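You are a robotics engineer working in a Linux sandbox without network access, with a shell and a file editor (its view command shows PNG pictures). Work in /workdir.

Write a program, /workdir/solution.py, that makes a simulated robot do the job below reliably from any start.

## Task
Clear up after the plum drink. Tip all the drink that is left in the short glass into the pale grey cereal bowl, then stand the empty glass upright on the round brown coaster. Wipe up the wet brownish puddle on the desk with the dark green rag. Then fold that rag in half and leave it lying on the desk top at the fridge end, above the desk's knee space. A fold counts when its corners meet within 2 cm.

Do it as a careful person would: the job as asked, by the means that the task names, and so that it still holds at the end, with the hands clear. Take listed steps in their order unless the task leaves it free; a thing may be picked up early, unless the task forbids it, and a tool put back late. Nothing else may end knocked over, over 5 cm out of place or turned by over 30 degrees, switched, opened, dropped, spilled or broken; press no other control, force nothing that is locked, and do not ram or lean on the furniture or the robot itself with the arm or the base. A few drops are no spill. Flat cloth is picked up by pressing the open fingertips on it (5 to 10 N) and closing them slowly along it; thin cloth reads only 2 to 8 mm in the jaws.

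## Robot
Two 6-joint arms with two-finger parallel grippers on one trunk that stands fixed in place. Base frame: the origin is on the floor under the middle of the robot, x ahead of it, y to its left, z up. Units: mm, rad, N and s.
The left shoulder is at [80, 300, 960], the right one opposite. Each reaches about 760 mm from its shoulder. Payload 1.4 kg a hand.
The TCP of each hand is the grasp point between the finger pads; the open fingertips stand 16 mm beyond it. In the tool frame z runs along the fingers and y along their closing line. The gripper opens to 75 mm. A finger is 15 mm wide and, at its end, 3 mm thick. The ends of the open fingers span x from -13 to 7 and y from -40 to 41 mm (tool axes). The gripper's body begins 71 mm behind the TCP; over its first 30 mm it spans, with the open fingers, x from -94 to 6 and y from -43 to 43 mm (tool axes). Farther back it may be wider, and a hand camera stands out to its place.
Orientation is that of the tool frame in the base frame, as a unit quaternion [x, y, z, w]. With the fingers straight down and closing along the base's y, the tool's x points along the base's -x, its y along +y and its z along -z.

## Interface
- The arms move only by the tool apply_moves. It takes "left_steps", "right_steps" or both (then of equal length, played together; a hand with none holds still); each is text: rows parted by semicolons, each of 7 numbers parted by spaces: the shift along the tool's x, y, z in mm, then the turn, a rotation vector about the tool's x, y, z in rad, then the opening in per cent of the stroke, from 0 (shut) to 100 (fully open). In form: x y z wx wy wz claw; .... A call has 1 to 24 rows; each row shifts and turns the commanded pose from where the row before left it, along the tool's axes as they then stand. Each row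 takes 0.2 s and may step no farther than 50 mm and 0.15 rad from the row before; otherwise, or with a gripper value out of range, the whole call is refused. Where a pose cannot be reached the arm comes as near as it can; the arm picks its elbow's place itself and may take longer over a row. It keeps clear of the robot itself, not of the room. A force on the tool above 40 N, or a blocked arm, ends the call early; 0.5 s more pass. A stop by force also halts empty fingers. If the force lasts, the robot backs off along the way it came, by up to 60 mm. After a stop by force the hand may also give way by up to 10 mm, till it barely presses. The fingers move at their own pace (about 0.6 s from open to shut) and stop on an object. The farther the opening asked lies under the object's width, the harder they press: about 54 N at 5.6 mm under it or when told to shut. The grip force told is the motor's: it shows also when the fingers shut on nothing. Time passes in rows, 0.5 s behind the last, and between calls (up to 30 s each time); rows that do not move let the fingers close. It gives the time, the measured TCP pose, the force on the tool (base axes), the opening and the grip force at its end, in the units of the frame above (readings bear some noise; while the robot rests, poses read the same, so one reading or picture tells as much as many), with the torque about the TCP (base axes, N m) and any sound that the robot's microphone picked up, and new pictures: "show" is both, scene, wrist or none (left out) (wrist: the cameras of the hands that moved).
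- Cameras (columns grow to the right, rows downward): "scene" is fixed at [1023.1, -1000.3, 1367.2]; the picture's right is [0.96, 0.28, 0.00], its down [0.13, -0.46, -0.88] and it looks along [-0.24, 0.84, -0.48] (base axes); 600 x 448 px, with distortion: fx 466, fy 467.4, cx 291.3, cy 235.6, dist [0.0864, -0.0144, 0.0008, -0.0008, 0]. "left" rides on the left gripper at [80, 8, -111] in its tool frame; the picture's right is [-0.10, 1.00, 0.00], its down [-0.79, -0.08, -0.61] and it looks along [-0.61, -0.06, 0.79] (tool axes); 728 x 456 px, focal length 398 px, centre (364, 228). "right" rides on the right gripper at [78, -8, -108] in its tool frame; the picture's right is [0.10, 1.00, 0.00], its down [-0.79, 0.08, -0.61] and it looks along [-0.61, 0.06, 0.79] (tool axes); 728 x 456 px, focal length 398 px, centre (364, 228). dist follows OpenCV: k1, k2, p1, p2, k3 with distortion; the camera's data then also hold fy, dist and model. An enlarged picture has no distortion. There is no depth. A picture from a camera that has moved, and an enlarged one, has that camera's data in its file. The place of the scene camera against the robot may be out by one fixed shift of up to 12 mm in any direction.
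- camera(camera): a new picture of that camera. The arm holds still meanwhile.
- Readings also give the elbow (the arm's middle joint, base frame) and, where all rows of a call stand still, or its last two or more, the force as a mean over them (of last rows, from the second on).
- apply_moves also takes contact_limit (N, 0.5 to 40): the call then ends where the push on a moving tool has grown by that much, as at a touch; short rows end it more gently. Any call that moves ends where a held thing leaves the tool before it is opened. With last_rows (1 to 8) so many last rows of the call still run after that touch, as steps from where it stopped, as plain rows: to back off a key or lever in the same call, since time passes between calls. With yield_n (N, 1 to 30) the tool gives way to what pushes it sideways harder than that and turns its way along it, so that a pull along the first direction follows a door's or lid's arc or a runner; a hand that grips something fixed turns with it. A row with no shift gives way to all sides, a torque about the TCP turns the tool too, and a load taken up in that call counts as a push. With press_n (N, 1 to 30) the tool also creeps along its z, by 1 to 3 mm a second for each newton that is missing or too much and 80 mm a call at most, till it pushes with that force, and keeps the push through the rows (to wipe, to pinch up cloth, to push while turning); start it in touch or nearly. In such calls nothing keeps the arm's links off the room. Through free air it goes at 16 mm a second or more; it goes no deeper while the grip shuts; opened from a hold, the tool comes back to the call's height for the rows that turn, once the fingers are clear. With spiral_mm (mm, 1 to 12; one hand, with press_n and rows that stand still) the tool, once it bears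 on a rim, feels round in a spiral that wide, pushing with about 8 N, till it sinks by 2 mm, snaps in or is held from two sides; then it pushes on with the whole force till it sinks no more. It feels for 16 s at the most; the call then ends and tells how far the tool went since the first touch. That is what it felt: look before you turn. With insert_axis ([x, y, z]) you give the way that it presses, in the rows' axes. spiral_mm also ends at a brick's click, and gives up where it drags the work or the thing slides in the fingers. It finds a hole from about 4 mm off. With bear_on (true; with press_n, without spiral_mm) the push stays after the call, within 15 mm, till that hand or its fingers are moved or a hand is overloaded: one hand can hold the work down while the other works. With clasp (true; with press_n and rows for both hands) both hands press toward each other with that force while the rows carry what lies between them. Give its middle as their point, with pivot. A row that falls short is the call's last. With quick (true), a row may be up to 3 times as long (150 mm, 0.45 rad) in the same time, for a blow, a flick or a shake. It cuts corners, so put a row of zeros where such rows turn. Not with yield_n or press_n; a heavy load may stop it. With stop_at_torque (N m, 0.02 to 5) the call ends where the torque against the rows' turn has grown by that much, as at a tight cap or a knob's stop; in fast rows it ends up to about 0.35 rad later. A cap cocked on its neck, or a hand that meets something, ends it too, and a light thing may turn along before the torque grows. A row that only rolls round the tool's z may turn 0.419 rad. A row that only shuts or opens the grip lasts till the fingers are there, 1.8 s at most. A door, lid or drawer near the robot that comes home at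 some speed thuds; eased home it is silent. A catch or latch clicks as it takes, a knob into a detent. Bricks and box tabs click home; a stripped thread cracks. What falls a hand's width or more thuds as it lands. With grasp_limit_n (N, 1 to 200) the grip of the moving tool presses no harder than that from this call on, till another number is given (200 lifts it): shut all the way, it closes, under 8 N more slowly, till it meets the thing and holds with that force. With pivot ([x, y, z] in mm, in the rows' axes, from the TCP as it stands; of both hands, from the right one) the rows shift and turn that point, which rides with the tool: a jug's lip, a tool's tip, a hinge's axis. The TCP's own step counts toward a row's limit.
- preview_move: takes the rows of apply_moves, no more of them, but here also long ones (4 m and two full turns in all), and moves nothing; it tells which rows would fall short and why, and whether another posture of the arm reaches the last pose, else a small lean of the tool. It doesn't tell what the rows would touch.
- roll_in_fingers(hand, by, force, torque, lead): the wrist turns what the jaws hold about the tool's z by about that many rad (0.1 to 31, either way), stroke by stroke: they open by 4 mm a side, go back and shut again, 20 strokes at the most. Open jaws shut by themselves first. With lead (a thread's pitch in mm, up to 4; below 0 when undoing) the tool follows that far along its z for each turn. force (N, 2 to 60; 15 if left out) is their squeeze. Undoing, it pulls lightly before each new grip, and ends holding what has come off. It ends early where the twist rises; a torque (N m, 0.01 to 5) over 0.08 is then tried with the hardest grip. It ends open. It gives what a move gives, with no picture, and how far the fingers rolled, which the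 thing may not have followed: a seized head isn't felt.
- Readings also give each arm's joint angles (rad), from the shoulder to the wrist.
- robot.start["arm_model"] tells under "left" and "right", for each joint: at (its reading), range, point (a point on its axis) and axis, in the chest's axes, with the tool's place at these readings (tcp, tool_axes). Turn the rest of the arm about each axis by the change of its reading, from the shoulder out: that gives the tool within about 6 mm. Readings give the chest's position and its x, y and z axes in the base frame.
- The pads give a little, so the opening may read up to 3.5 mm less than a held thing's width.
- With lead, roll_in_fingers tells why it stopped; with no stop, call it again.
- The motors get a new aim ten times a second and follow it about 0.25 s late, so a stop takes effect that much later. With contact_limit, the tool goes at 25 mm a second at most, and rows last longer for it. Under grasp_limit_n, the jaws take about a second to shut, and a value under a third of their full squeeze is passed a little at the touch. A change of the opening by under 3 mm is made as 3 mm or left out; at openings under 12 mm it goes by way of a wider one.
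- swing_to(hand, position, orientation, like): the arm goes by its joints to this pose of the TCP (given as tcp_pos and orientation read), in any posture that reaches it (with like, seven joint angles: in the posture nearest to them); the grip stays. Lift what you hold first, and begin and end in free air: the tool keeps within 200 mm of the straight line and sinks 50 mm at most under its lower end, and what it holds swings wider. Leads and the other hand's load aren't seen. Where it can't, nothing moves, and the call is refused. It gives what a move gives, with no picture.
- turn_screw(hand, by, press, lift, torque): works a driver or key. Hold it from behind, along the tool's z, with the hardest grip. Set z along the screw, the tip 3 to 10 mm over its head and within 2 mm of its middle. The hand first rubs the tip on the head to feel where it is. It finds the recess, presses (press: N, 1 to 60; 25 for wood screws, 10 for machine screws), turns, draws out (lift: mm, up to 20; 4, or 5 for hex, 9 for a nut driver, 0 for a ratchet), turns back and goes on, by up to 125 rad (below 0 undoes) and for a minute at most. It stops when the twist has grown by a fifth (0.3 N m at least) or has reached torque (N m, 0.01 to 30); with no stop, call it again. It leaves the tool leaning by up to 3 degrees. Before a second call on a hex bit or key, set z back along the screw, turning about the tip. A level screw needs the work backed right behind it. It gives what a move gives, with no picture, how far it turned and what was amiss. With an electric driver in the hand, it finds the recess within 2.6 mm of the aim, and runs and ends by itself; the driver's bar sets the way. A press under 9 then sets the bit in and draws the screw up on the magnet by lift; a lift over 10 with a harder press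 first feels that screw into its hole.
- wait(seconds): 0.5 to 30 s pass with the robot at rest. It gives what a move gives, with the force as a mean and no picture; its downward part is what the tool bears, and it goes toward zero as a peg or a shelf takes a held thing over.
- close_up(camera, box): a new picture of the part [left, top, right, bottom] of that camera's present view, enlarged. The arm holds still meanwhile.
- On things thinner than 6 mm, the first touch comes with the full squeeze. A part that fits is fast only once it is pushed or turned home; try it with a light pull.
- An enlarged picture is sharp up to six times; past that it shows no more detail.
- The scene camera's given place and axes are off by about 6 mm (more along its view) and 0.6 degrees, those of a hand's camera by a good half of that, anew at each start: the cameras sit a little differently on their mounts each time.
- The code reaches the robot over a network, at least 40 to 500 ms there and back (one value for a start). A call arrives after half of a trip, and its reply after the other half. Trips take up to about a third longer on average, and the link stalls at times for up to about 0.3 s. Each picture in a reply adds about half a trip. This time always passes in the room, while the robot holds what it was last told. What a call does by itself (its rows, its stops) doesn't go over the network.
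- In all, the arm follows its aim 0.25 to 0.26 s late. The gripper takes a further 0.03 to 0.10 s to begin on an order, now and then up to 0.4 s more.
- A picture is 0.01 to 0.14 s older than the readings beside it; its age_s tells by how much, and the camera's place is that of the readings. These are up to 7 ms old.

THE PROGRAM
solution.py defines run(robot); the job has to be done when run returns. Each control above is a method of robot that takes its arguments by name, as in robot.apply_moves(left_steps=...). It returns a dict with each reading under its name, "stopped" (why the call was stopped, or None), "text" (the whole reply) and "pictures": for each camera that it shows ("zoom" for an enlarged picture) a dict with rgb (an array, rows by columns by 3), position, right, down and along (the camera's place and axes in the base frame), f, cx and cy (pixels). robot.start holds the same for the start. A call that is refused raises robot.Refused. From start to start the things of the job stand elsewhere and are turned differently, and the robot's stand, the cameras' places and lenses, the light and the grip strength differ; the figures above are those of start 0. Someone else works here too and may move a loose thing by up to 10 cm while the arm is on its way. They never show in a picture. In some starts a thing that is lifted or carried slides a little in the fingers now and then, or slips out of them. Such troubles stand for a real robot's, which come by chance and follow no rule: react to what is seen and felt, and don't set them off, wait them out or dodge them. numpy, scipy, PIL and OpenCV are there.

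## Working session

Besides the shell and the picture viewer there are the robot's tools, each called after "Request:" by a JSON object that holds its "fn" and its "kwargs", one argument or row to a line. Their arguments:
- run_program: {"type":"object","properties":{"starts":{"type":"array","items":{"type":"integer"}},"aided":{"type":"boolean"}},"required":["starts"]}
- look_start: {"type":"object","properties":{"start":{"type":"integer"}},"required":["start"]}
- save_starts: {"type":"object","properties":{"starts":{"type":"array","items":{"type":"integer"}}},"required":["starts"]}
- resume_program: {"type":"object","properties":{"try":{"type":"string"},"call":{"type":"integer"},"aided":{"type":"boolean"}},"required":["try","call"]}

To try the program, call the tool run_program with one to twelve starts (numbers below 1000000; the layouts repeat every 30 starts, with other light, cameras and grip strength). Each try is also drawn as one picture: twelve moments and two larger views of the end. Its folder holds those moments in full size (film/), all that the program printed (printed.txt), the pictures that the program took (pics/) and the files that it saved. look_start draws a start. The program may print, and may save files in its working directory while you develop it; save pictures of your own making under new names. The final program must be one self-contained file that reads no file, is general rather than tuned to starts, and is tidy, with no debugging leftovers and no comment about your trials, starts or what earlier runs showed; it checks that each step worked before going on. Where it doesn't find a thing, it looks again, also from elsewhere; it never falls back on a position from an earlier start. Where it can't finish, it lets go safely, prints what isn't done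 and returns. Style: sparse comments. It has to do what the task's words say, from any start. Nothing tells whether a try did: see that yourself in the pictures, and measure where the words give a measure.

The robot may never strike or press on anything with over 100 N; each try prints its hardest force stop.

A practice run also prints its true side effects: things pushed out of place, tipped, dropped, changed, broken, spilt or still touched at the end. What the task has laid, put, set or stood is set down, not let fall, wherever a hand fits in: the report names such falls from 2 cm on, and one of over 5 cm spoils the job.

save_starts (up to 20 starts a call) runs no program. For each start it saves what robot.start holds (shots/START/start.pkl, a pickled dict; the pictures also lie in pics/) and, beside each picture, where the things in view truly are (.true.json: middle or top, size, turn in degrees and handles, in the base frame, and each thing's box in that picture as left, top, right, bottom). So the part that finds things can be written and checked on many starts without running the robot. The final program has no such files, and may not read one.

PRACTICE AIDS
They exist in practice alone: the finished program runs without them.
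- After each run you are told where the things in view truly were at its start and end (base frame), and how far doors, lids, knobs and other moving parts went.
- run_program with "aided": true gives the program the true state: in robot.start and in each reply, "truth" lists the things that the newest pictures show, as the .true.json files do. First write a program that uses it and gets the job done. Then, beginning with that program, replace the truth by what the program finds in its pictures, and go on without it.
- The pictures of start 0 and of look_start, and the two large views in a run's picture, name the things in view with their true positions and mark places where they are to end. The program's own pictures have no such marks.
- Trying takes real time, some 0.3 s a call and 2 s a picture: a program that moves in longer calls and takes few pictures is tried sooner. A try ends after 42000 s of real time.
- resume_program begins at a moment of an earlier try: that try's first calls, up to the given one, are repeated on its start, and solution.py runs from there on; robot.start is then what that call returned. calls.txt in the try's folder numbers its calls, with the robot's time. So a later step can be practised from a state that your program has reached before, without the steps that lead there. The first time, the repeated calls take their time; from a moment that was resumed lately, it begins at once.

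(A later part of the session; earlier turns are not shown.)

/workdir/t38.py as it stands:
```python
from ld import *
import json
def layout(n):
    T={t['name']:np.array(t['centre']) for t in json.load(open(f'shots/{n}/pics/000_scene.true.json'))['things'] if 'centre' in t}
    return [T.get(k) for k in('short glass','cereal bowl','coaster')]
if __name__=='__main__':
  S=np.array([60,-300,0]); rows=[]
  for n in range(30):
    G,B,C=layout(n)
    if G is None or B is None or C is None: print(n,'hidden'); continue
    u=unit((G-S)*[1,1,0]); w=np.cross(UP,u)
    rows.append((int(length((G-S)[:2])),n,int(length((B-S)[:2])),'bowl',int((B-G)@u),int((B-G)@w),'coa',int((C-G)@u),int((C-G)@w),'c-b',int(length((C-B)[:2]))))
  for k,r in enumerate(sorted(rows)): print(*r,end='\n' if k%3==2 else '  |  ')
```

```bash
cd /workdir; sed -n 420,1000p solution.py
```

```text
        rings = [ring @ rot(side * np.radians(tilt)).T for tilt in tilts]
        scores = np.array([sample(image, view.tool_px(moves[:, None] + tilted)).mean(axis=1) for tilted in rings])
        k, j = np.unravel_index(scores.argmax(), scores.shape)
        mouth, tilt = moves[j], tilts[k]
    return (mouth, rot(side * np.radians(tilt)) @ axis) if scores.max() > 0.5 else None


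def brown_patches(view):
    """Outlines of the drink in the glass, of the coaster and of the puddle."""
    patches = {"glass": [], "coaster": [], "puddle": []}
    grain = view.light / cv2.GaussianBlur(view.light, (0, 0), 2.5)
    for blob in view.blobs(view.red > 0.105, least=100):
        core = cv2.erode(blob.astype(np.uint8), np.ones((5, 5))) > 0
        if core.sum() < 20:
            continue
        red, blue, light = (np.median(channel[core]) for channel in (view.red, view.blue, view.light))
        if light < 0.45 and red > 0.22 and blue > -0.85 * red:
            patches["glass"].append(view.outline(blob, HEIGHTS["drink"]))
        elif red > 0.235 and np.std(grain[core]) > 0.035:
            patches["coaster"].append(view.outline(blob, HEIGHTS["coaster"]))
        elif light > 0.3 and blue < -0.6 * red:
            patches["puddle"].append(view.outline(blob))
    return patches


def find_puddle(view):
    """The middle of the puddle, if all of it is in view."""
    whole = [area_and_middle(outline) for outline, real in brown_patches(view)["puddle"] if real.mean() > 0.97]
    area, middle = max(whole, key=lambda found: found[0], default=(0, None))
    return at(middle, 0) if area > 1000 else None


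def find_drink(view, near, floor=0.0):
    """The glass's place from the width of the drink in it, seen from the side."""
    distance, heading = length(at(near, floor + 26) - view.origin), bearing(near - view.origin)
    size = view.f * 35 / distance
    mask = cv2.morphologyEx(((view.red > 0.12) & (view.free > 0)).astype(np.uint8), cv2.MORPH_CLOSE, np.ones((3, 9)))
    n, labels, stats, middles = cv2.connectedComponentsWithStats(mask)
    bands = [k for k in range(1, n) if stats[k, cv2.CC_STAT_AREA] > 0.15 * size ** 2
             and length(middles[k] - view.px(at(near, floor + 26))) < 0.6 * size]
    if not bands:
        return None
    rays = view.ray(np.argwhere(labels == max(bands, key=lambda k: stats[k, cv2.CC_STAT_AREA]))[:, ::-1])
    sides = np.arctan2(rays @ level(heading + 90), rays @ level(heading))
    way = level(heading + np.degrees(sides.min() + sides.max()) / 2)
    return at(view.origin + 34.2 / np.sin(np.ptp(sides) / 2) * way, 0)


def find_empty(view, near, floor):
    """The empty glass's place from its rim, seen from the side."""
    p, R = view.tool
    seat = find_seat(view, R.T @ (at(near, HEIGHTS["glass"] + floor) - p), R[2], across=8)
    return None if seat is None else at(p + R @ seat[0], 0)


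def fingertip_pixels(views):
    """Where the two open fingertips show. They alone stay dark in all the views."""
    light = np.sort([view.light for view in views], axis=0)[-2]
    expected = views[0].tool_px(FINGERTIPS)
    tips = []
    for u, v in expected.astype(int):
        window = cv2.resize(light[v - 40:v + 50, u - 45:u + 45], None, fx=4, fy=4, interpolation=cv2.INTER_CUBIC)
        limit = (np.percentile(window, 5) + np.percentile(window, 60)) / 2
        _, labels = cv2.connectedComponents((window < limit).astype(np.uint8))
        finger = np.argwhere(labels == np.bincount(labels[-1][labels[-1] > 0], minlength=2).argmax())
        if not len(finger):
            raise Unfinished("a hand camera does not show the fingertips")
        end = finger[finger[:, 0] <= finger[:, 0].min() + 6]
        tips.append((np.array([end[:, 1].mean(), end[:, 0].min()]) + 0.5) / 4 - 0.5 + [u - 45, v - 40])
    return np.array(tips)


def skews(normals, ends):
    """By how many pixels each line misses the nearest of the room's three directions."""
    nearest = np.abs(normals).argmin(axis=-1)[..., None]
    return np.take_along_axis(normals, nearest, -1)[..., 0] * length(ends[:, 0] - ends[:, 1])


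def wrist_errors(views):
    """The offsets of the three wrist joints that put the most lines along the room's directions."""
    offsets = np.radians(grid((8, 0.5), (8, 0.5), (8, 0.5)))
    cost = np.sum((offsets / Arm.SPREAD[3:6]) ** 2, axis=1)
    for view in views:
        ends = view.lines()
        normals = unit(np.cross(view.ray(ends[:, 0]), view.ray(ends[:, 1])))
        turns = rot(offsets @ view.arm.forward(view.q)[3][3:])
        cost -= 4 * np.exp(-skews(normals @ turns.transpose(0, 2, 1), ends) ** 2 / 8).sum(axis=1)
    return offsets[cost.argmin()]


def sightings(view, places):
    """What a view shows: (thing, its place, its pixel, its distance or None)."""
    spot = find_puddle(view)
    found = [] if spot is None else [("puddle", spot, view.px(spot), None)]
    for name in RADII:
        spot = find_rim(view, name, places.get(name))
        if spot is not None:
            found.append((name, at(spot, HEIGHTS[name]), view.px(spot), length(spot - view.origin)))
    return found


def calibrate(views):
    """Fit the arms' errors to the fingertips, the room's straight edges and the things in view. Gives their places."""
    arms = list(views)
    every = [view for arm in arms for view in views[arm]]
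    tips = {arm: fingertip_pixels(views[arm]) for arm in arms}
    lines = [view.lines() for view in every]
    count = 15 * len(arms)

    def misfit(x, tolerance):
        errors = dict(zip(arms, x[:count].reshape(-1, 15) * Arm.SPREAD))
        spots = {name: mark + np.r_[shift, 0] for (name, mark), shift in zip(marks.items(), x[count:].reshape(-1, 2))}
        edges, things = [], [[]]
        for view, ends, sights in zip(every, lines, seen):
            view.place(errors[view.arm])
            edges.append(skews(unit(np.cross(view.ray(ends[:, 0]), view.ray(ends[:, 1]))), ends))
            for name, _, pixel, distance in sights:
                things.append(view.px(spots[name]) - pixel)
                if distance:
                    things.append([(length(spots[name] - view.origin) / distance - 1) / 0.012])
        fingers = [(views[arm][0].tool_px(FINGERTIPS) - tips[arm]).ravel() / 3 for arm in arms]
        return np.concatenate([softened(np.concatenate(edges), min(tolerance, 1.5)),
                               softened(np.concatenate(things), tolerance), *fingers, x[:count]])

    for arm in arms:
        arm.errors[3:6] = wrist_errors(views[arm])
    places, seen = {}, [[]] * len(every)
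    for k, tolerances in enumerate(((1.5,), (8, 2), (4, 1))):
        if k:
            seen = [sightings(view, places) for view in every]
        flat = [sight for sights in seen for sight in sights]
        marks = {name: np.median([sight[1] for sight in flat if sight[0] == name], axis=0) for name, *_ in flat}
        x = np.concatenate([arm.errors / Arm.SPREAD for arm in arms] + [np.zeros(2 * len(marks))])
        for tolerance in tolerances:
            x = least_squares(misfit, x, args=(tolerance,), max_nfev=12).x
        for arm, errors in zip(arms, x[:count].reshape(-1, 15) * Arm.SPREAD):
            arm.errors = errors
        for view in every:
            view.place()
            view.survey()
        places = {name: at(mark[:2] + shift, 0) for (name, mark), shift in zip(marks.items(), x[count:].reshape(-1, 2))}
    return places


def softened(misses, tolerance):
    """Misses scaled so that those far beyond the tolerance hardly count."""
    return np.sign(misses) * np.sqrt(2 * np.log1p((misses / tolerance) ** 2 / 2)) * tolerance


def desk_edges(views):
    """The x of the desk's front edge and the y of its left edge: the innermost long lines round its top."""
    ends = np.array([view.on(ends, DESK) for view in views for ends in view.lines()
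                     if (view.ray(ends)[:, 2] < -0.15).all()])
    middle, span = ends.mean(axis=1), np.abs(ends[:, 0] - ends[:, 1])
    edges = []
    for k, inward, likely in ((0, 1, (480, 0)), (1, -1, (750, 320))):
        chosen = (np.abs(middle[:, :2] - likely) < np.roll((150, 330), k)).all(axis=1)
        chosen &= (span[:, k] < 0.05 * span[:, 1 - k]) & (span[:, 1 - k] > 120)
        places, lengths = inward * middle[chosen, k], span[chosen, 1 - k]
        backed = places[(np.abs(places - places[:, None]) < 6) @ lengths > 650]
        if not len(backed):
            return None
        edges.append(inward * np.median(backed[backed > backed.max() - 12]))
    return edges


def rag_colour(view):
    red, blue = (cv2.GaussianBlur(channel, (0, 0), 1.2) for channel in (view.red, view.blue))
    olive = (blue < -0.075) & (red < 0.3 - 0.35 * view.light) & (view.light < 0.8)
    typical = blue[olive & view.near & (view.light > 0.2) & (red < 0)]
    return olive & (blue < 0.5 * np.median(typical)) if len(typical) else olive


def rag_outline(view, edges):
    """Points along the rag's foot on the desk, and which of them are real edges and not cut-offs."""
    ground = view.ground()
    inside = (ground[..., 0] > edges[0] + 2) & (ground[..., 1] < edges[1] - 2) & view.near
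    olive = cv2.morphologyEx((inside & rag_colour(view)).astype(np.uint8), cv2.MORPH_OPEN, np.ones((3, 3)))
    olive = cv2.morphologyEx(olive, cv2.MORPH_CLOSE, np.ones((7, 7))) > 0
    blobs = [blob for blob in view.blobs(olive, least=1500)
             if (view.red[blob] < -0.04).mean() > 0.1 and np.median(view.light[blob]) > 0.15]
    if not blobs:
        return None
    pixels = contour(max(blobs, key=np.sum))
    real = cv2.erode(inside.astype(np.uint8), np.ones((5, 5)))[pixels[:, 1], pixels[:, 0]] > 0
    points = view.on(pixels, DESK + LAYER)
    out = np.cross(np.roll(points, -8, axis=0) - np.roll(points, 8, axis=0), UP)
    out *= np.sign(np.sum(out * (points - points.mean(axis=0))))
    far = np.sum(out * (points - view.origin), axis=1) > 0
    points = np.where(far[:, None], view.on(pixels, DESK + 2 * LAYER), view.on(pixels, DESK + 1))
    points[:, 2] = DESK
    return points, real


class Rag:
    """The rag's footprint: its corners near left, far left, far right and near right."""

    def __init__(self, points):
        (x, y), size, angle = cv2.minAreaRect(points[:, :2].astype(np.float32))
        box = np.array([at(corner, 0) for corner in cv2.boxPoints(((x, y), size, angle))])
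        turn = (angle + 45) % 90 - 45
        corners = box[np.argsort([(180 - bearing(corner - at((x, y), 0)) + turn) % 360 for corner in box])]
        for reach in (30, 12, 6):
            corners = np.array([self.corner(points, *corners[[k, k - 1, k - 3]], reach) for k in range(4)])
        self.corners, self.middle = corners, corners.mean(axis=0)
        self.along = unit(corners[1] - corners[0])
        self.out = np.cross(UP, self.along)
        self.turn = bearing(self.along)

    def misfit(self, view, edges):
        """How far most of the outline that this view shows lies from the footprint."""
        points, real = rag_outline(view, edges) or (None, np.zeros(0, bool))
        if not real.any():
            return np.inf
        shape = self.corners[:, :2].astype(np.float32)
        return np.percentile([abs(cv2.pointPolygonTest(shape, tuple(point), True)) for point in points[real, :2]], 75)

    @staticmethod
    def corner(points, guess, before, after, reach):
        normals, offsets = [], []
        for other in (before, after):
            way = unit(other - guess)
            side = np.cross(UP, way)
            u, v = (points - guess) @ way, (points - guess) @ side
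            for span in (0.45, 0.9):
                chosen = (u > 10) & (u < span * length(other - guess)) & (np.abs(v) < reach)
                if chosen.any() and np.ptp(u[chosen]) > 40:
                    slope, offset = np.polyfit(u[chosen], v[chosen], 1)
                    break
            else:
                slope, offset = 0, 0
            normals.append((side - slope * way)[:2])
            offsets.append(offset)
        return guess + np.r_[np.linalg.solve(normals, offsets), 0]


def find_corner(view, rag, k, guess):
    """The place on the desk of the near (0) or far (1) corner of the rag's open side, close to the guess, or None."""
    cloth = cv2.GaussianBlur(rag_colour(view).astype(np.float32), (0, 0), 1)
    spots, best = at(guess, 0) + grid((30, 1), (30, 1), (0, 1)), (None, 0.5)
    for turn in rag.turn + np.arange(-12, 13, 3):
        ways, scores = (level(turn + 180 * k), level(turn - 90)), []
        for way, inward in (ways, ways[::-1]):
            far = inward @ (view.origin - guess) > 0
            edge = spots[:, None] + np.arange(4, 36, 4)[:, None] * way + far * LAYER * UP
            step = sum(np.sign(gap) * sample(cloth, view.px(edge + gap * inward)) for gap in (1.5, 4, -1.5, -4)) / 2
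            seen = sample(view.free, view.px(edge)) > 0.99
            scores.append((step * seen).sum(axis=1) / np.maximum(seen.sum(axis=1), 5))
        scores = np.minimum(*scores) / 2 + sum(scores) / 4
        best = max(best, (spots[scores.argmax()], scores.max()), key=lambda fit: fit[1])
    return best[0]


def find_seam(view, rag, k, corner):
    """How far short of this corner the upper layer ends. Its edge shows bright behind the shadow that it casts."""
    lines, reach = grid((35, 0.5), (0.3, 0.02), (0, 1)) + (25, 0, 0), np.arange(6, 60, 2)
    inset = lines[:, :1] + lines[:, 1:2] * reach
    seam = corner + LAYER * UP + reach[:, None] * level(rag.turn + 180 * k) - inset[..., None] * rag.out
    inner, outer = (sample(np.log(view.light), view.px(seam + gap * rag.out)) for gap in (-1.2, 1.2))
    scores = np.tanh((inner - outer) / 0.2).mean(axis=1)
    return max(lines[scores.argmax(), 0] - 3, 0.0) if scores.max() > 0.3 else 0.0


# x, y, z, heading, pitch and roll of the poses from which the desk is first seen
LOOKOUTS = {
    "right": [(430, -320, 1010, 0, 72, 0), (450, -380, 960, 25, 66, -20), (500, -330, 930, 0, 50, 0),
              (520, -320, 980, 5, 58, 40), (470, -300, 1040, 15, 62, 0), (520, -200, 980, 25, 60, -35),
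              (470, -120, 990, 30, 66, 0)],
    "left": [(420, 250, 1010, -10, 72, 0), (480, 140, 980, -15, 58, -40), (430, 20, 980, -40, 70, -20),
             (450, 120, 920, -20, 66, 0), (470, 60, 980, -35, 62, 35), (450, 170, 1030, -25, 62, 0),
             (500, 200, 960, -30, 65, 50)],
}
# how far short of the glass's middle, at what pitch and how high the hand takes it: to carry it, and to draw it nearer
GRASP = (8, 33, 42)
FAR_GRASPS = [(8, 28, 56), (8, 25, 60), (10, 22, 62)] + [(short, 20, 64) for short in range(12, 27, 2)]
# the parts of the hand that hang lowest while it pours
HOUSING = np.array([(-94, 43, -71), (-94, 43, -101), (-30, 66, -60)])
# the hands' headings against the rag's open edge and their steepest pitch, at which they keep clear of each other
HEADINGS, STEEPEST = {"right": 45, "left": -58}, {"right": 46, "left": 62}
# how far inside and short of the rag's lower corners the hands lay the bunched upper ones
LANDING = {"right": (11, 20), "left": (-21, 16)}
# picking up a corner: how far inside it the holding finger stands, how the hand leans and how high it aims
SWEEP, LEAN, PRESS = 28, 2, 3


class Desk:
    """The two arms and what they know of the desk."""

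    def __init__(self, robot):
        self.robot = robot
        self.right, self.left = self.arms = Arm(robot, "right"), Arm(robot, "left")
        self.places, self.edges = {}, None

    @staticmethod
    def lookouts(arm):
        return [(np.array(pose[:3], float), aim(*pose[3:])) for pose in LOOKOUTS[arm.side]]

    @staticmethod
    def rise(arm):
        """The start of a path that clears the things on the desk."""
        p, R = arm.target
        if p[2] > DESK + 130:
            return []
        paths = [[(at(p - back * unit(at(p, 0) - arm.shoulder), 140), R)] for back in (0, 20, 40, 60, 80)]
        return next(filter(arm.reaches, paths), [])

    def travel(self, poses, rest=0):
        for arm in poses:
            arm.relax()
        move({arm: self.rise(arm) + [pose] for arm, pose in poses.items()}, rest=rest)

    def park(self, *arms):
        self.travel({arm: self.lookouts(arm)[0] for arm in arms})

    def look(self, arm, pose):
        self.travel({arm: pose}, rest=5)
        return arm.look()

    def survey(self):
        move({arm: [(at(arm.pose[0], 220), arm.pose[1], STROKE)] for arm in self.arms})
        views = {arm: [] for arm in self.arms}
        for poses in zip(*map(self.lookouts, self.arms)):
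            move({arm: [pose] for arm, pose in zip(self.arms, poses)}, step=35, turn=0.13, rest=5)
            for arm in self.arms:
                views[arm].append(arm.look())
        self.places = calibrate(views)
        self.edges = desk_edges(views[self.right] + views[self.left])
        if self.edges is None:
            raise Unfinished("the desk's edges were not found")
        found = [rag_outline(view, self.edges) for view in views[self.left]]
        found = [points[real] for points, real in filter(None, found) if real.sum() > 100]
        if found:
            self.places["rag"] = Rag(np.vstack(found)).middle
        self.park(*self.arms)
        for arm, kind in ((self.right, "bowl"), (self.right, "coaster"), (self.left, "puddle")):
            if kind not in self.places:
                self.locate(arm, kind, 260, 240)
                self.park(arm)

    def locate(self, arm, kind, distance, height):
        """Where a thing is now: seen from close by, after a search if it has gone."""
        lookouts, seen = self.lookouts(arm), None
        for _ in range(12):
            last = self.places.pop(kind, None)
            if last is None and not lookouts:
                break
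            view = self.look(arm, lookouts.pop(0) if last is None else arm.vantage(last, distance, height))
            seen = seen if last is None else last
            spot = find_place(view, kind, seen, least=0.45)
            if spot is not None:
                self.places[kind] = spot
                if last is not None and length(spot - last) < 40:
                    return spot
        raise Unfinished(f"the {kind} was not found")


class Glass:
    """The right hand's work with the glass. The left hand's camera watches the bowl and the coaster."""

    def __init__(self, desk):
        self.desk, self.arm = desk, desk.right
        self.full, self.floor = True, 0.0
        self.mouth = self.axis = self.width = None

    def held(self):
        return self.arm.claw == 0 and 55 < self.arm.opening < 73.5

    def secure(self):
        return self.mouth @ self.axis > 10

    def grasp(self, spot, short, pitch, height):
        heading = bearing(spot - self.arm.shoulder)
        return at(spot - short * level(heading), height + self.floor), aim(heading, pitch)

    def take(self):
        """Grasp the glass low down. If it stands too far off for that, draw it nearer first."""
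        arm, desk = self.arm, self.desk
        for _ in range(7):
            spot = desk.locate(arm, "glass", *((290, 190) if self.full else (230, 210)))
            self.floor = 6.0 * (length(spot - desk.places["coaster"]) < 60)
            plan = next((plan for plan in [GRASP] + FAR_GRASPS if arm.reaches([self.grasp(spot, *plan)])), None)
            if plan is None:
                raise Unfinished("the glass stands out of reach")
            (p, R), ahead = self.grasp(spot, *plan), unit(spot - arm.shoulder)
            move({arm: [(p - 70 * ahead + 70 * UP, R, STROKE), (p - 70 * ahead + 12 * UP, R)]}, rest=2)
            settle({arm: (p - 70 * ahead, R)})
            move({arm: []}, rest=2)
            view = arm.look()
            seen = find_drink(view, spot, self.floor) if self.full else find_empty(view, spot, self.floor)
            if seen is None or length(seen - spot) > 28:
                continue
            # From the side the camera tells the direction well; the distance is better known from above.
            aside = seen - spot - (seen - spot) @ ahead * ahead
            p, spot = p + aside, spot + aside
            settle({arm: (p - 70 * ahead, R)})
            move({arm: [(p, R)]}, step=10, rest=2)
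            settle({arm: (p, R)}, within=3.5, tries=2)
            move({arm: [(p, R, 0)]}, rest=1)
            if self.held() and plan == GRASP:
                here, axes = arm.pose
                self.mouth = axes.T @ (at(spot, HEIGHTS["glass"] + self.floor) - here) * (1, 0, 1)
                self.axis, self.width = unit(axes[2] * (1, 0, 1)), arm.opening
                return
            if self.held():
                pull = (length(spot - arm.shoulder) - 690) * ahead
                move({arm: [(p + 12 * UP, R), (p + 12 * UP - pull, R), (p - pull, R)]}, step=6, rest=2)
                desk.places["glass"] = spot - pull
            self.let_go()
        raise Unfinished("the glass could not be grasped")

    def let_go(self):
        arm = self.arm
        p, R = arm.target
        move({arm: [(p, R, STROKE)]}, rest=1)
        back = unit(arm.shoulder - at(p, 0))
        move({arm: [(p + 25 * UP + 10 * back, R), (p + 80 * UP + 45 * back, R)]}, step=10)

    def check_seat(self):
        """See how the glass sits in the fingers now. It narrows toward its rim, so they close if it slides far."""
        if not self.held():
            raise Interrupted("the glass left the fingers")
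        view = self.arm.look()
        seat = find_seat(view, self.mouth, self.axis)
        if seat is None and self.arm.opening < self.width - 1:
            seat = find_seat(view, self.mouth - 30 * self.axis, self.axis)
        self.mouth, self.axis = seat or (self.mouth, self.axis)
        return view

    def facing(self, heading):
        """The hand's axes with the glass upright."""
        return aim(heading, np.degrees(np.arcsin(-self.axis[2])))

    def over(self, spot, height):
        """The hand's pose with the glass's foot this high over a spot."""
        R = self.facing(bearing(spot - self.arm.shoulder))
        return at(spot, height + HEIGHTS["glass"]) - R @ self.mouth, R

    def foot(self):
        p, R = self.arm.pose
        return p + R @ (self.mouth - HEIGHTS["glass"] * self.axis)

    def lift(self):
        arm, start, height = self.arm, at(self.foot(), 0), max(35, self.foot()[2] - DESK)
        high = start + max(0, length(start - arm.shoulder) - 640) * unit(arm.shoulder - start)
        move({arm: [self.over(start + 0.1 * (high - start), height), self.over(high, 135)]}, step=15, rest=1)
        settle({arm: self.over(high, 115)}, within=10, tries=2)
        move({arm: []}, rest=2)
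        self.check_seat()

    def tipped(self, bowl, back, tilt, side):
        """The hand's pose with the glass tilted toward a side and its lip so far back from the bowl's middle."""
        heading = bearing(bowl - self.arm.shoulder)
        tip = rot(np.radians(tilt) * np.cross(UP, level(side)))
        swing = rot(UP * np.radians(heading - bearing((tip @ self.facing(0))[:, 2])))
        R = swing @ tip @ self.facing(0)
        lip = bowl + 5 * swing @ level(side) - (back + np.interp(tilt, (0, 35, 55), (70, 45, 0))) * level(heading)
        below = HEIGHTS["glass"] - self.mouth @ self.axis
        hanging = below * np.cos(np.radians(tilt)) + 36 * np.sin(np.radians(tilt))
        height = HEIGHTS["bowl"] + max(74, hanging + 42 - 0.25 * tilt, 16 - (HOUSING @ R[2]).min())
        return at(lip - R @ self.mouth - min(1, tilt / 50) * RADII["glass"] * swing @ tip @ level(side), height), R

    def way_to_pour(self, bowl):
        """How far back to pour, and the tilts with their sides. Tipped well ahead, the drink clears the finger."""
        for back in (0, 10, 20, 30, 40):
            way = []
            for tilt in (55, 63, 71, 80, 90, 100, 105, 110, 114):
                side = next((side for side in range(65, 93, 3)
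                             if self.arm.reaches([self.tipped(bowl, back, tilt, side)], elbow=0.6)), None)
                if side is None:
                    break
                way.append((tilt, side))
            if len(way) > 6:
                return back, way
        raise Unfinished("the bowl stands out of reach")

    def watch(self, kind, distance):
        """The place of the bowl or coaster, which holds unless it was moved, and where the left camera sees it."""
        desk, known = self.desk, self.desk.places[kind]
        seen = desk.locate(desk.left, kind, distance, 0.75 * distance)
        if length(seen - known) < 20:
            desk.places[kind] = known
        return desk.places[kind], seen

    def still_there(self, kind, seen):
        again = find_place(self.desk.left.look(), kind, seen, least=0.3)
        return again is not None and length(again - seen) < 15

    def pour(self):
        """Tip the glass out over the bowl, unless a last check shows something amiss."""
        arm = self.arm
        bowl, seen = self.watch("bowl", 380)
        back, way = self.way_to_pour(bowl)
        side = way[0][1]
        approach = [self.tipped(bowl, back, tilt, side) for tilt in (0, 20, 35)]
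        move({arm: approach}, step=15, turn=0.07, rest=2)
        settle({arm: approach[-1]}, within=4)
        self.check_seat()
        if not (length(arm.pose[0] - approach[-1][0]) < 18 and self.secure() and self.still_there("bowl", seen)):
            return self.withdraw(bowl, back, (35, 20, 0), side)
        # A brisk, even turn keeps the drink from running down the glass's side.
        way = np.array([(35, side)] + way)
        axes = [self.tipped(bowl, back, *stop)[1] for stop in way]
        turned = np.cumsum([0] + [length(rotvec(a.T @ b)) for a, b in zip(axes, axes[1:])])
        rows = np.linspace(0, turned[-1], int(turned[-1] / 0.135) + 2)[1:]
        stops = zip(*(np.interp(rows, turned, angles) for angles in way.T))
        move({arm: [self.tipped(bowl, back, *stop) for stop in stops]}, step=40, turn=0.149, rest=15)
        self.withdraw(bowl, back, (90, 65, 40, 20, 0), max(side, 77))
        view = self.check_seat()
        self.full = find_drink(view, self.foot(), self.foot()[2] - DESK) is not None

    def withdraw(self, bowl, back, tilts, side):
        poses = [self.arm.target] + [self.tipped(bowl, back + 15, tilt, side) for tilt in tilts]
        move({self.arm: [(p + 35 * UP, R) for p, R in poses]}, step=14, turn=0.14, rest=3)

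    def set_down(self, spot, floor):
        arm = self.arm
        settle({arm: self.over(spot, floor + 34)}, within=2, tries=2)
        settle({arm: self.over(spot, floor + 19)}, within=2, tries=1)
        self.check_seat()
        height = floor - 2
        for _ in range(3):
            move({arm: [self.over(spot, height)]}, step=5, rest=2)
            gap = self.foot()[2] - DESK - floor
            if gap < 3:
                break
            height -= min(gap + 1, 8)
        self.desk.places["glass"] = spot
        self.let_go()

    def bring(self, spot, height):
        p, R = self.over(spot, height)
        move({self.arm: [(at(p, max(p[2], self.arm.target[0][2]) - DESK), R), (p, R)]}, step=20, rest=3)

    def stand(self):
        """Set the glass on the coaster, and see whether it is well on it."""
        arm, desk = self.arm, self.desk
        for _ in range(4):
            self.bring(desk.places["coaster"], 130)
            coaster, seen = self.watch("coaster", 340)
            self.bring(coaster, 60)
            self.check_seat()
            if self.still_there("coaster", seen):
                break
        else:
            raise Unfinished("the coaster does not stay in its place")
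        self.set_down(coaster, 6)
        desk.park(desk.left)
        spot = desk.locate(arm, "glass", 230, 210)
        seen = find_place(arm.look(), "coaster", coaster, least=0.35)
        desk.places["coaster"] = coaster if seen is None else seen
        return length(spot - desk.places["coaster"]) < 16

    def put_back(self):
        self.bring(self.desk.places["glass"], 60)
        self.set_down(self.desk.places["glass"], self.floor)

    def clear_away(self):
        for _ in range(9):
            try:
                if not self.held():
                    self.take()
                self.lift()
                if self.full and not self.secure():
                    self.put_back()
                elif self.full:
                    self.pour()
                if not self.full and self.stand():
                    return self.desk.park(self.arm)
            except Interrupted:
                if self.arm.claw == 0 and not self.held():
                    print("The glass slipped from the fingers." + " Some drink may be spilt." * self.full)
                    self.desk.places["glass"] = at(self.foot(), 0)
                    self.let_go()
        raise Unfinished("drink is left in the glass" if self.full else "the glass does not stand on the coaster")

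    def give_up(self):
        if self.held():
            self.lift()
            self.put_back()
```

```bash
cd /workdir; sed -n 1000,1248p solution.py; cat t67.py; ls runs | tail -20
```

```text
class Cloth:
    """The work with the rag. It lies doubled, with its open side toward the fridge."""

    def __init__(self, desk):
        self.desk, self.arms, self.left = desk, desk.arms, desk.left
        self.overshoot, self.landing = np.zeros((2, 3)), None

    def find(self):
        desk, arm = self.desk, self.left
        lookouts, seen = desk.lookouts(arm), 0
        for _ in range(12):
            last = desk.places.pop("rag", None)
            if last is None and not lookouts:
                break
            pose = lookouts.pop(0) if last is None else arm.vantage(last, 150 + 30 * seen, 330 + 25 * seen, below=9)
            view = desk.look(arm, pose)
            points, real = rag_outline(view, desk.edges) or (None, np.zeros(0, bool))
            if real.sum() < 100:
                continue
            rag = Rag(points[real])
            desk.places["rag"] = rag.middle
            if last is not None and (real.mean() > 0.7 or seen > 1):
                return rag
            seen += 1
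        raise Unfinished("the rag was not found")

    def slide(self, rag, path):
        """Press the open fingertips on the rag and take it through these middles and turns."""
        arm, midway = self.left, np.mean([middle for middle, _ in path], axis=0)
        bias = bearing(midway - arm.shoulder) - (rag.turn + path[-1][1]) / 2

        def pose(middle, turn, height=0):
            R = aim(bias + turn, pitch)
            return at(middle, height) - R @ TIP, R, STROKE
        for pitch in range(68, 39, -4):
            if arm.reaches([pose(rag.middle, rag.turn, 50)] + [pose(*stop, 50) for stop in path]):
                break
        move({arm: [pose(rag.middle, rag.turn, 70), pose(rag.middle, rag.turn, 28)]}, rest=1)
        if rag.misfit(arm.look(), self.desk.edges) > 30:
            raise Interrupted("the rag was moved")
        settle({arm: pose(rag.middle, rag.turn, 25)}, within=3)
        move({arm: [pose(rag.middle, rag.turn)]}, step=5)
        grip = at(arm.pose[0] + arm.pose[1] @ TIP, 0) - rag.middle
        move({arm: [pose(middle + grip, turn) for middle, turn in path]}, step=12, rest=1)
        middle, turn = path[-1]
        lag = middle + grip - at(arm.pose[0] + arm.pose[1] @ TIP, 0)
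        move({arm: [pose(middle + grip + lag, turn)]}, step=10, rest=1)
        back = 15 * unit(arm.shoulder - middle)
        move({arm: [pose(middle + grip + 0.3 * lag, turn, 20), pose(middle + grip + back, turn, 60)]}, step=10)
        self.desk.places["rag"] = middle

    def room(self, middle, half=92):
        """The place nearest to this one where the rag is on the desk and clear of the bowl and the coaster."""
        spots = middle + grid((120, 5), (120, 5), (0, 1))
        free = (spots[:, 0] > self.desk.edges[0] + half + 8) & (spots[:, 1] < self.desk.edges[1] - half - 20)
        for kind, radius in (("bowl", 58), ("coaster", 60)):
            free &= length(np.maximum(np.abs(spots - self.desk.places[kind])[:, :2] - half, 0)) > radius
        return spots[np.argmin(length(spots - middle) + 1000 * ~free)]

    def wet(self):
        """Points of the desk that are still wet."""
        desk = self.desk
        view = desk.look(self.left, self.left.vantage(desk.places["puddle"], 170, 270))
        ground, things = view.ground(), [(desk.places["coaster"], 62), (desk.places["bowl"], 80)]
        open_desk = np.all([length(ground - spot) > radius for spot, radius in things], axis=0)
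        open_desk &= (ground[..., 0] > desk.edges[0] + 5) & (length(ground - desk.places["puddle"]) < 130)
        rag = rag_outline(view, desk.edges)
        if rag is not None:
            hull = cv2.convexHull(view.px(rag[0] + LAYER * UP).astype(np.int32))
            cover = cv2.fillConvexPoly(np.zeros(open_desk.shape, np.uint8), hull, 1)
            open_desk &= cv2.dilate(cover, np.ones((15, 15))) == 0
        blobs = view.blobs(open_desk & (view.red > 0.06) & (view.blue < -0.05) & (view.light > 0.4), least=25)
        return ground[np.any(blobs, axis=0)] if blobs else np.zeros((0, 3))

    def wipe(self):
        middle = self.desk.places["puddle"]
        for _ in range(4):
            strokes = [(0, -20), (20, 25), (20, -20), (-20, 25), (-20, -20), (0, 25), (0, -20)]
            try:
                self.slide(self.find(), [(self.room(middle + (*stroke, 0)), 0) for stroke in strokes + [(0, 170)]])
            except Interrupted:
                continue
            wet = self.wet()
            if len(wet) < 60:
                return
            middle = wet.mean(axis=0)
        raise Unfinished("some of the puddle is left")

    def place(self):
        """Lay the rag as near to the fridge, and as square to the desk, as lets both hands reach its corners."""
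        def reached(middle, turn):
            return all(arm.reaches([(middle + way * level(turn) + 90 * level(turn + 90) + 50 * UP - R @ TIP, R)])
                       for arm, way in zip(self.arms, (-70, 90)) for R in [aim(turn + HEADINGS[arm.side], 43)])
        front, side = self.desk.edges
        spots = [(self.room(at((front + half + 20, y), 0), half), turn)
                 for turn, half in ((0, 92), (12, 106)) for y in np.arange(min(120, side - 140), 69, -10)]
        middle, turn = next((spot for spot in spots if reached(*spot)), spots[-1])
        for _ in range(3):
            rag = self.find()
            if length(rag.middle - middle) < 14 and abs(rag.turn - turn) < 6:
                return rag
            self.slide(rag, [(middle, turn + 2)])
        return self.find()

    def seams(self, rag):
        """How far the upper layer ends short of the lower one at the two corners."""
        pose = self.left.vantage(rag.corners[:2].mean(axis=0), 130, 160, below=19, facing=rag.turn - 75)
        view = self.desk.look(self.left, (*pose, STROKE))
        corners = [find_corner(view, rag, k, rag.corners[k]) for k in (0, 1)]
        return np.array([find_seam(view, rag, k, rag.corners[k] if corner is None else corner)
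                         for k, corner in enumerate(corners)])

    def fingers(self, arm, spot, heading, opening=0.0, lean=0.0):
        """The steepest pose in reach that has the fingertip nearer to the rag's middle at this spot."""
        for pitch in range(STEEPEST[arm.side], 29, -2):
            R = rot(level(heading) * np.radians(lean)) @ aim(heading, pitch)
            p = spot - R @ (TIP - (0, opening / 2, 0))
            if arm.reaches([(p + 12 * UP + 14 * unit(at(p, 0) - arm.shoulder), R)]):
                break
        return p, R

    def swing(self, rag, corners, angle, lift=0.0):
        """The hands' poses with the upper layer turned up by this angle about the fold, away from these corners."""
        turned, shrink = np.radians(angle), 1 - 0.12 * np.sin(np.radians(2 * angle)) ** 2
        shift = (13 + lift + 120 * shrink * np.sin(turned)) * UP - 138 * (1 - shrink * np.cos(turned)) * rag.out
        return {arm: self.fingers(arm, corner + LANDING[arm.side] @ np.array([rag.along, -rag.out]) + shift,
                                  rag.turn + HEADINGS[arm.side] + angle / 180 * turn)
                for arm, corner, turn in zip(self.arms, corners, (-15, 8))}

    def follow(self, stages, **pace):
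        move({arm: [stage[arm] for stage in stages] for arm in self.arms}, **pace)

    def peek(self, rag, guesses):
        """Where each hand's camera sees its corner lie on the desk, or None if one is not there."""
        stage = self.swing(rag, guesses, 10, 10)
        self.follow([stage], step=14, rest=1)
        settle(stage, within=5, tries=1)
        self.follow([stage], rest=2)
        corners = [find_corner(arm.look(), rag, k, guesses[k] + self.overshoot[k]) for k, arm in enumerate(self.arms)]
        return None if any(corner is None for corner in corners) else corners - self.overshoot

    def scoop(self, rag, tops):
        """Pick up the upper layer's corners: one finger holds it down, the other sweeps the corner against that."""
        poses = {}
        for arm, corner in zip(self.arms, tops):
            heading = rag.turn + HEADINGS[arm.side]
            poses[arm] = self.fingers(arm, corner - SWEEP * level(heading + 90), heading, 40, lean=LEAN)

        def stage(height, opening=40.0):
            return {arm: (p + height * UP - R[:, 1] * (40 - opening) / 2, R, opening) for arm, (p, R) in poses.items()}
        self.follow([stage(45)], step=15, rest=2)
        settle(stage(45), within=2.5, tries=2)
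        self.follow([stage(20)], step=6, rest=1)
        settle(stage(PRESS), tries=1)
        self.follow([stage(PRESS)], rest=1)
        self.follow([stage(PRESS, 13)], step=2)
        self.follow([{arm: (p, R, 0) for arm, (p, R, _) in stage(PRESS, 6).items()}], step=9, rest=1)
        return all(1.8 < arm.opening < 6 for arm in self.arms)

    def release(self):
        for height, step in ((2, 3), (30, 10)):
            poses = {arm: arm.target for arm in self.arms}
            stage = {arm: (p + height * UP + R[:, 1] * (22 - arm.claw) / 2, R, 22) for arm, (p, R) in poses.items()}
            self.follow([stage], step=step, rest=1)

    def lay(self, rag, corners):
        self.follow([self.swing(rag, corners, 0, 8)], step=10, rest=1)
        settle(self.swing(rag, corners, 0, 6), within=2.5, tries=2)
        self.follow([self.swing(rag, corners, 0)], step=4, rest=1)
        self.release()

    def pick_up(self, rag, shorts):
        """Lift the upper layer alone by its two corners. Gives the corners of the lower one, or None."""
        self.desk.travel({arm: (p + 90 * UP + 50 * unit(arm.shoulder - at(p, 0)), R, 40)
                          for arm, (p, R) in self.swing(rag, rag.corners, 0).items()})
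        outer = self.peek(rag, rag.corners)
        if outer is None:
            return None
        # From so low down the cameras tell directions well, and distances less well than the view from above.
        ways = np.array([level(rag.turn + HEADINGS[arm.side]) for arm in self.arms])
        excess = 0.7 * ways * np.sum((outer - rag.corners[:2]) * ways, axis=1, keepdims=True)
        self.overshoot = self.overshoot if self.overshoot.any() else excess
        outer = outer - excess
        tops = outer - shorts[:, None] * rag.out
        self.landing = rag, tops
        if not self.scoop(rag, tops):
            return self.release()
        lower = self.peek(rag, outer)
        return self.lay(rag, tops) if lower is None else lower

    def turn_over(self, rag, lower):
        """Open the rag as far as there is room and fold it corner on corner. Gives the place of the lower corners."""
        def clear(angle):
            things = np.array([self.desk.places[kind] for kind in ("bowl", "coaster")])
            return all(arm.reaches([(p, R)]) and (p[2] > DESK + 125 or length(at(p, 0) - things).min() > 105)
                       for arm, (p, R) in self.swing(rag, lower, angle).items())
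        angles = [25, 40, 55, 70, 85]
        while angles[-1] < 175 and clear(angles[-1] + 15):
            angles.append(angles[-1] + 15)
        self.follow([self.swing(rag, lower, angle) for angle in angles], step=14, rest=2)
        self.follow([self.swing(rag, lower, angle) for angle in angles[::-1]], step=14)
        seen = self.peek(rag, lower)
        lower = lower if seen is None else seen
        self.lay(rag, lower)
        return lower

    def gap(self, lower):
        """How far apart the corners lie at the most."""
        self.desk.park(*self.arms)
        rag = self.find()
        beyond = rag.corners[:2] - lower
        return np.hypot(beyond @ rag.along + 3, np.maximum(beyond @ rag.out, self.seams(rag))).max()

    def fold(self):
        for _ in range(6):
            try:
                rag = self.place()
                lower = self.pick_up(rag, self.seams(rag))
                if lower is not None and self.gap(self.turn_over(rag, lower)) < 18:
                    return self.desk.park(*self.arms)
            except Interrupted:
                self.give_up()
            self.desk.park(*self.arms)
        raise Unfinished("the rag's corners do not meet")

    def give_up(self):
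        """Lay down what the hands hold of the rag."""
        if self.landing and any(arm.claw == 0 for arm in self.arms):
            self.lay(*self.landing)


def run(robot):
    desk = Desk(robot)
    glass, cloth = Glass(desk), Cloth(desk)
    steps = [("find the things on the desk", desk.survey),
             ("empty the glass and stand it on the coaster", glass.clear_away),
             ("wipe up the puddle", cloth.wipe),
             ("fold the rag and leave it at the fridge end", cloth.fold)]
    troubles = Unfinished, Interrupted, robot.Refused
    try:
        while steps:
            steps[0][1]()
            steps.pop(0)
    except troubles as why:
        print(f"Stopped: {why}. Not done: " + "; ".join(name for name, _ in steps) + ".")
        for let_go in (glass.give_up, cloth.give_up, lambda: desk.park(*desk.arms)):
            with suppress(*troubles):
                let_go()
from t38 import *
import time
np.set_printoptions(precision=1)
rb=Fake(); rb.start=pickle.load(open('shots/1/start.pkl','rb')); d=Desk(rb); g=Glass(d)
R=aim(0,33); g.axis=R[2]; out=[]; rng=np.random.default_rng(int(sys.argv[1]) if sys.argv[1:] else 0)
for n in range(30):
    g.mouth=R.T@np.array([8,0,30.]); g.arm.errors[:]=0
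    if sys.argv[1:]: g.arm.errors=rng.normal(size=15)*Arm.SPREAD*1.2; g.mouth=R.T@np.array([8,0,rng.uniform(12,36)])
    G,B,C=layout(n); B=at(B,0); g.arm.q=g.arm.solve(*g.over(at((690,-300),0),115))[0]; t=time.time()
    try: back,way=g.way_to_pour(B)
    except Unfinished: print(n,'NONE'); continue
    t=time.time()-t; side=way[0][1]; q=g.arm.q; e=[]
    P=[g.tipped(B,back,t,side) for t in(0,20,35,45)]+[g.tipped(B,back,*w) for w in way]
    W=[(p+35*UP,R_) for p,R_ in P[-1:]+[g.tipped(B,back+15,t,max(side,77)) for t in(90,65,40,20,0)]]
    sh=0
    for p,R_ in P+W:
        q,short=g.arm.solve(p+(10,0,28),R_,q); e.append(q[2]); sh=max(sh,short)
    out.append((int(length((B-d.right.shoulder)[:2])),n,back,[w[1] for w in way],np.array(e[:6]),np.array(e[-6:]),round(sh),f'{t:.1f}s'))
for o in sorted(out,key=lambda o:o[0])[::1 if sys.argv[1:] else 2]: print(*o)
026_start39
026_start54
026_start56
026_start59
026_start68
027_start54
028_start100
028_start103
028_start54
028_start56
028_start93
028_start98
029_start98
030_start98
031_start123
031_start128
031_start130
031_start141
031_start143
031_start147
```

```bash
cd /workdir; cat pourx.py; echo ------; cat devrun.py; echo ------; cat sol_whole.py; echo -----; cat nf.sh; ls runs/031_start141; cut -c1-150 runs/031_start141/calls.txt | sed -n 30,110p
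```

```text
"""pour variants"""
import sys; sys.path.insert(0,'/workdir')
import devrun, core
from core import *
from devrun import note
class G(Glass):
    least,lateral,backs,pre,most=65,5,(0,10,20,30),45,114
    fixed=False
    def tipped(self,bowl,back,tilt,side):
        heading, toward = bearing(bowl - self.arm.shoulder), level(side)
        tip = rot(np.radians(tilt) * np.cross(UP, toward))
        swing = rot(UP * np.radians(heading - bearing((tip @ self.facing(0))[:, 2])))
        R = swing @ tip @ self.facing(0)
        lip = bowl + self.lateral * swing @ toward - (back + np.interp(tilt, (0, 35, 55), (70, self.pre, 0))) * level(heading)
        below = HEIGHTS["glass"] - self.mouth @ self.axis
        hanging = below * np.cos(np.radians(tilt)) + 36 * np.sin(np.radians(tilt))
        height = HEIGHTS["bowl"] + max(70, hanging + 42 - 0.25 * tilt, 6 - (HOUSING @ R[2]).min())
        return at(lip - R @ self.mouth - min(1, tilt / 50) * RADII["glass"] * swing @ tip @ toward, height), R
    def ok(self,pose,bend):
        q,short=self.arm.solve(*pose); return short<2 and q[2]>bend
    def way(self,bowl):
        tilts=[0,20]+list(np.linspace(35,self.most,12))
        for back in self.backs:
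            sides=[next((s for s in range(self.least,106 if t<50 else 93) if self.ok(self.tipped(bowl,back,t,s),0.8 if t<36 else 0.6)),None) for t in tilts]
            if None not in sides: break
        else: sides=[s or 92 for s in sides]
        sides[0]=sides[1]=sides[2]=max(sides[1:5])
        if self.fixed: sides=[self.fixed]*len(sides)
        note('way',back,sides); return back,list(zip(tilts,sides))
    def pour(self):
        arm=self.arm; bowl,seen=self.watch('bowl',380); back,way=self.way(bowl)
        P=[self.tipped(bowl,back,*w) for w in way]
        move({arm:P[:3]},step=15,turn=.07,rest=2); settle({arm:P[2]},within=4); self.check_seat()
        note('pre',arm.pose[0]-P[2][0],arm.q,arm.force,'h',self.mouth@self.axis)
        P=[self.tipped(bowl,back,*w) for w in way]
        note('turns',[round(length(rotvec(a[1].T@b[1])),3) for a,b in zip(P[2:],P[3:])])
        self.tip(P[3:])
        note('end',arm.pose[0]-P[-1][0],arm.q,arm.force,devrun.SPY.truth['short glass'])
        poses=[arm.target]+[self.tipped(bowl,back+35-.3*t,t,85) for t in (90,65,40,20,0)]
        move({arm:[(p+45*UP,R) for p,R in poses]},step=14,turn=.14,rest=3)
        self.check_seat(); self.full=False
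    def tip(self,P):
        # even rows of at most 0.149 rad along the path
        P=[self.arm.target]+P; s=np.r_[0,np.cumsum([length(rotvec(a[1].T@b[1])) for a,b in zip(P,P[1:])])]; out=[]
        for x in np.linspace(0,s[-1],int(s[-1]/.135)+2)[1:]:
            k=min(np.searchsorted(s,x),len(P)-1); f=(x-s[k-1])/(s[k]-s[k-1]); (p,R),(p2,R2)=P[k-1],P[k]
            out.append((p+f*(p2-p),R@rot(f*rotvec(R.T@R2))))
        note('rows',len(out)); move({self.arm:out},step=40,turn=.149,rest=15)
def job(robot,**kw):
    desk=Desk(robot); g=G(desk); g.__dict__.update(kw); desk.survey()
    for _ in range(3):
        try: g.take(); g.lift(); break
        except Interrupted: desk.places['glass']=at(g.foot(),0); g.let_go()
    note(kw); g.pour(); g.bring(desk.places['coaster'],130)
    v=desk.look(desk.left,desk.left.vantage(desk.places['bowl']-(70,0,0),200,300,below=6))
    G_=v.ground(); m=(v.red>.05)&(v.blue<-.04)&(v.light>.4)&(v.free>0)&(length(G_-desk.places['puddle'])>75)&(length(G_-desk.places['coaster'])>62)&(length(G_-desk.places['bowl'])<260)&(G_[...,0]>desk.edges[0]+5)
    from ld import top,nice
    b=desk.places['bowl']; im=nice(top(v,v.rgb,b[0]-250,b[0]+130,b[1]-200,b[1]+220,s=1)); cv2.putText(im,str(kw)[:60],(4,14),0,.4,(0,0,255),1); cv2.imwrite('top.png',im)
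------
"""development wrapper: logs calls, method results and the truth"""
import pickle, functools, traceback, time as _t
import core
from core import *
np.set_printoptions(suppress=True,linewidth=220,precision=1)
def note(*a):
    with open('notes.txt','a') as f: print(*a,file=f)
class Spy:
    def __init__(s,robot):
        s.r=robot; s.start=robot.start; s.Refused=robot.Refused; s.log=[dict(start=robot.start)]; s.last=robot.start
        s.truth={t['name']:t for t in robot.start.get('truth') or []}
    def __getattr__(s,n):
        def f(**kw):
            r=getattr(s.r,n)(**kw); s.log.append(dict(call=n,kw=kw,r=r))
            if 'time' in r: s.last=r
            s.truth.update({t['name']:t for t in r.get('truth') or []})
            if r['stopped']: note('  STOP',len(s.log)-1,r['stopped'][:170])
            for k in r:
                if 'out of reach' in k: note('  REACH',len(s.log)-1,k[:6],r[k][:140])
                if 'sound' in k or 'hear' in k or 'micro' in k: note('  SOUND',len(s.log)-1,k,r[k])
            return r
        return f
    def save(s): pickle.dump(s.log,open('log.pkl','wb'))
SPY=None
OFF=np.zeros(3)
NAMES={'glass':'short glass','bowl':'cereal bowl','coaster':'coaster','rag':'green rag'}
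def true(kind):
    t=SPY.truth.get(NAMES[kind]); return None if t is None else np.array(t['centre'])+OFF
def short(x):
    if isinstance(x,Rag): return f'Rag{(x.corners-OFF)[:,:2].round().astype(int).tolist()} turn {x.turn:.0f}'
    if isinstance(x,Arm): return x.side
    if isinstance(x,View): return x.arm.side+'view'
    if isinstance(x,np.ndarray): return str(x).replace('\n','') if x.size<13 else f'array{x.shape}'
    if isinstance(x,(list,tuple)): return '('+','.join(map(short,x))+')' if len(x)<4 else f'list{len(x)}'
    if isinstance(x,float): return f'{x:.1f}'
    return str(x)[:60] if not hasattr(x,'desk') and not isinstance(x,Desk) else ''
def own():
    t=SPY.truth.get('green rag')
    if not t: return ''
    c=np.array(t['own_corners']); return f"own {c.astype(int).tolist()} gaps {length(c[0]-c[1]):.0f} {length(c[2]-c[3]):.0f} open {t['lies_open']} top {t['top_z']}"
def trace(owner,name,extra=None):
    if not hasattr(owner,name): return
    f=getattr(owner,name)
    @functools.wraps(f)
    def g(*a,**k):
        r=f(*a,**k); note(f'[{len(SPY.log)-1} t{SPY.last["time"]:.0f}]',name,' '.join(short(x) for x in a if isinstance(x,(str,Arm,View))),'->',short(r),extra(r,*a) if extra else ''); return r
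    setattr(owner,name,g)
def hand(a): return f'p {a.pose[0]} open {a.opening} F {a.force}'
def watch():
    cal=core.calibrate
    def calibrate(views):
        r=cal(views); SPY.log[0]['errors']={a.side:a.errors for a in views}; note('places',{k:(v[:2].round().tolist()) for k,v in r.items()})
        d=[r[k]-true(k) for k in('bowl','coaster','glass') if k in r and true(k) is not None]
        if d: OFF[:2]=np.mean(d,0)[:2]; note('offset',OFF)
        trace(core,'find_place',lambda r,v,kind,*a:f'score {getattr(v,"score",0):.2f} true {true(kind)}'); return r
    core.calibrate=calibrate
    trace(core,'desk_edges'); trace(core,'find_empty',lambda r,v,*a:f'score {getattr(v,"score",0):.2f} true {true("glass")}'); trace(core,'find_drink',lambda *a:f'true {true("glass")}')
    for n in('take','way_to_pour','pour','set_down','stand'): trace(Glass,n,lambda r,g,*a:f'open {g.arm.opening} trim {g.arm.trim[0]} mouth {g.mouth} foot {g.foot()} full {g.full} true {true("glass")} tilt {SPY.truth.get("short glass",{}).get("tilt")}')
    for n in('find','seams','gap','scoop','peek','lay'): trace(Cloth,n,lambda r,c,*a:own()+''.join(f' | {x.side[0]} {x.pose[0]+x.pose[1]@TIP-OFF} o{x.opening}' for x in c.arms if x.opening<10))
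    trace(Cloth,'wet'); trace(Rag,'misfit')
    trace(core,'find_corner',lambda r,v,rag,k,*a:f'k {k} score {getattr(v,"score",0):.2f} err {None if r is None else (r-OFF-SPY.truth["green rag"]["own_corners"][3*k])[:2]}' if SPY.truth else f'{getattr(v,"score",0):.2f}')
    trace(core,'find_seam',lambda r,v,*a:f'score {getattr(v,"score",0):.2f}')
def go(robot,main=None):
    global SPY
    SPY=Spy(robot); watch()
    try: (main or core.run)(SPY)
    except Exception: note(traceback.format_exc()); print('CRASH',traceback.format_exc()[-400:])
    finally: SPY.save()
------
import sys; sys.path.insert(0,'/workdir')
import devrun
def run(robot): devrun.go(robot)
-----
#!/bin/sh
# fold notes, compact
for s in $2; do echo "== $s"; sed -n '/ wet /,$p' runs/$1_start$s/notes.txt | sed 's/ t[0-9]*\]/]/; s/ top [0-9.]*//; s/view//; s/, /,/g; s/  */ /g; s/ 780\. *\]/]/g; s/find_//' | grep -v "$3" | cut -c1-230; done
calls.txt
film
film.png
pics
printed.txt
solution.py
30 54.4 s apply_moves
31 54.5 s camera
32 55.6 s apply_moves
33 56.6 s apply_moves
34 57.6 s apply_moves
35 60.0 s apply_moves
36 61.2 s apply_moves
37 62.9 s apply_moves
38 65.7 s apply_moves
39 66.9 s apply_moves
40 68.0 s apply_moves
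41 68.0 s camera
42 71.7 s apply_moves
43 71.8 s camera
44 77.5 s apply_moves
45 78.3 s apply_moves
46 79.3 s apply_moves
47 80.3 s apply_moves
48 80.4 s camera
49 80.9 s camera
50 86.5 s apply_moves
51 87.9 s apply_moves
52 93.3 s apply_moves
53 94.1 s apply_moves
54 94.2 s camera
55 98.3 s apply_moves
56 101.3 s apply_moves
57 101.4 s camera
58 103.7 s apply_moves
59 103.8 s camera
60 104.3 s camera
61 105.8 s apply_moves
62 107.0 s apply_moves
63 107.1 s camera
64 109.6 s apply_moves
65 110.6 s apply_moves
66 113.2 s apply_moves
67 116.2 s apply_moves
68 119.0 s apply_moves
69 119.1 s camera
70 119.3 s camera
71 120.9 s apply_moves
72 123.0 s apply_moves
73 123.0 s camera
74 125.8 s apply_moves
75 125.9 s camera
76 127.3 s apply_moves
77 128.9 s apply_moves
78 134.3 s apply_moves
79 139.7 s apply_moves
80 143.1 s apply_moves
81 144.5 s apply_moves
82 146.7 s apply_moves
83 150.1 s apply_moves
84 150.2 s camera
85 153.3 s apply_moves
86 153.3 s camera
87 156.1 s apply_moves
88 156.2 s camera
89 157.6 s apply_moves
90 158.6 s apply_moves
91 159.6 s apply_moves
92 161.2 s apply_moves
93 163.4 s apply_moves
94 164.6 s apply_moves
95 166.8 s apply_moves
96 170.2 s apply_moves
97 170.3 s camera
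98 173.3 s apply_moves
99 173.4 s camera
100 174.7 s apply_moves
101 176.3 s apply_moves
102 177.6 s apply_moves
103 178.8 s apply_moves
104 181.0 s apply_moves
105 184.5 s apply_moves
106 184.5 s camera
107 188.1 s apply_moves
108 188.2 s camera
109 193.0 s apply_moves
110 195.0 s apply_moves
```

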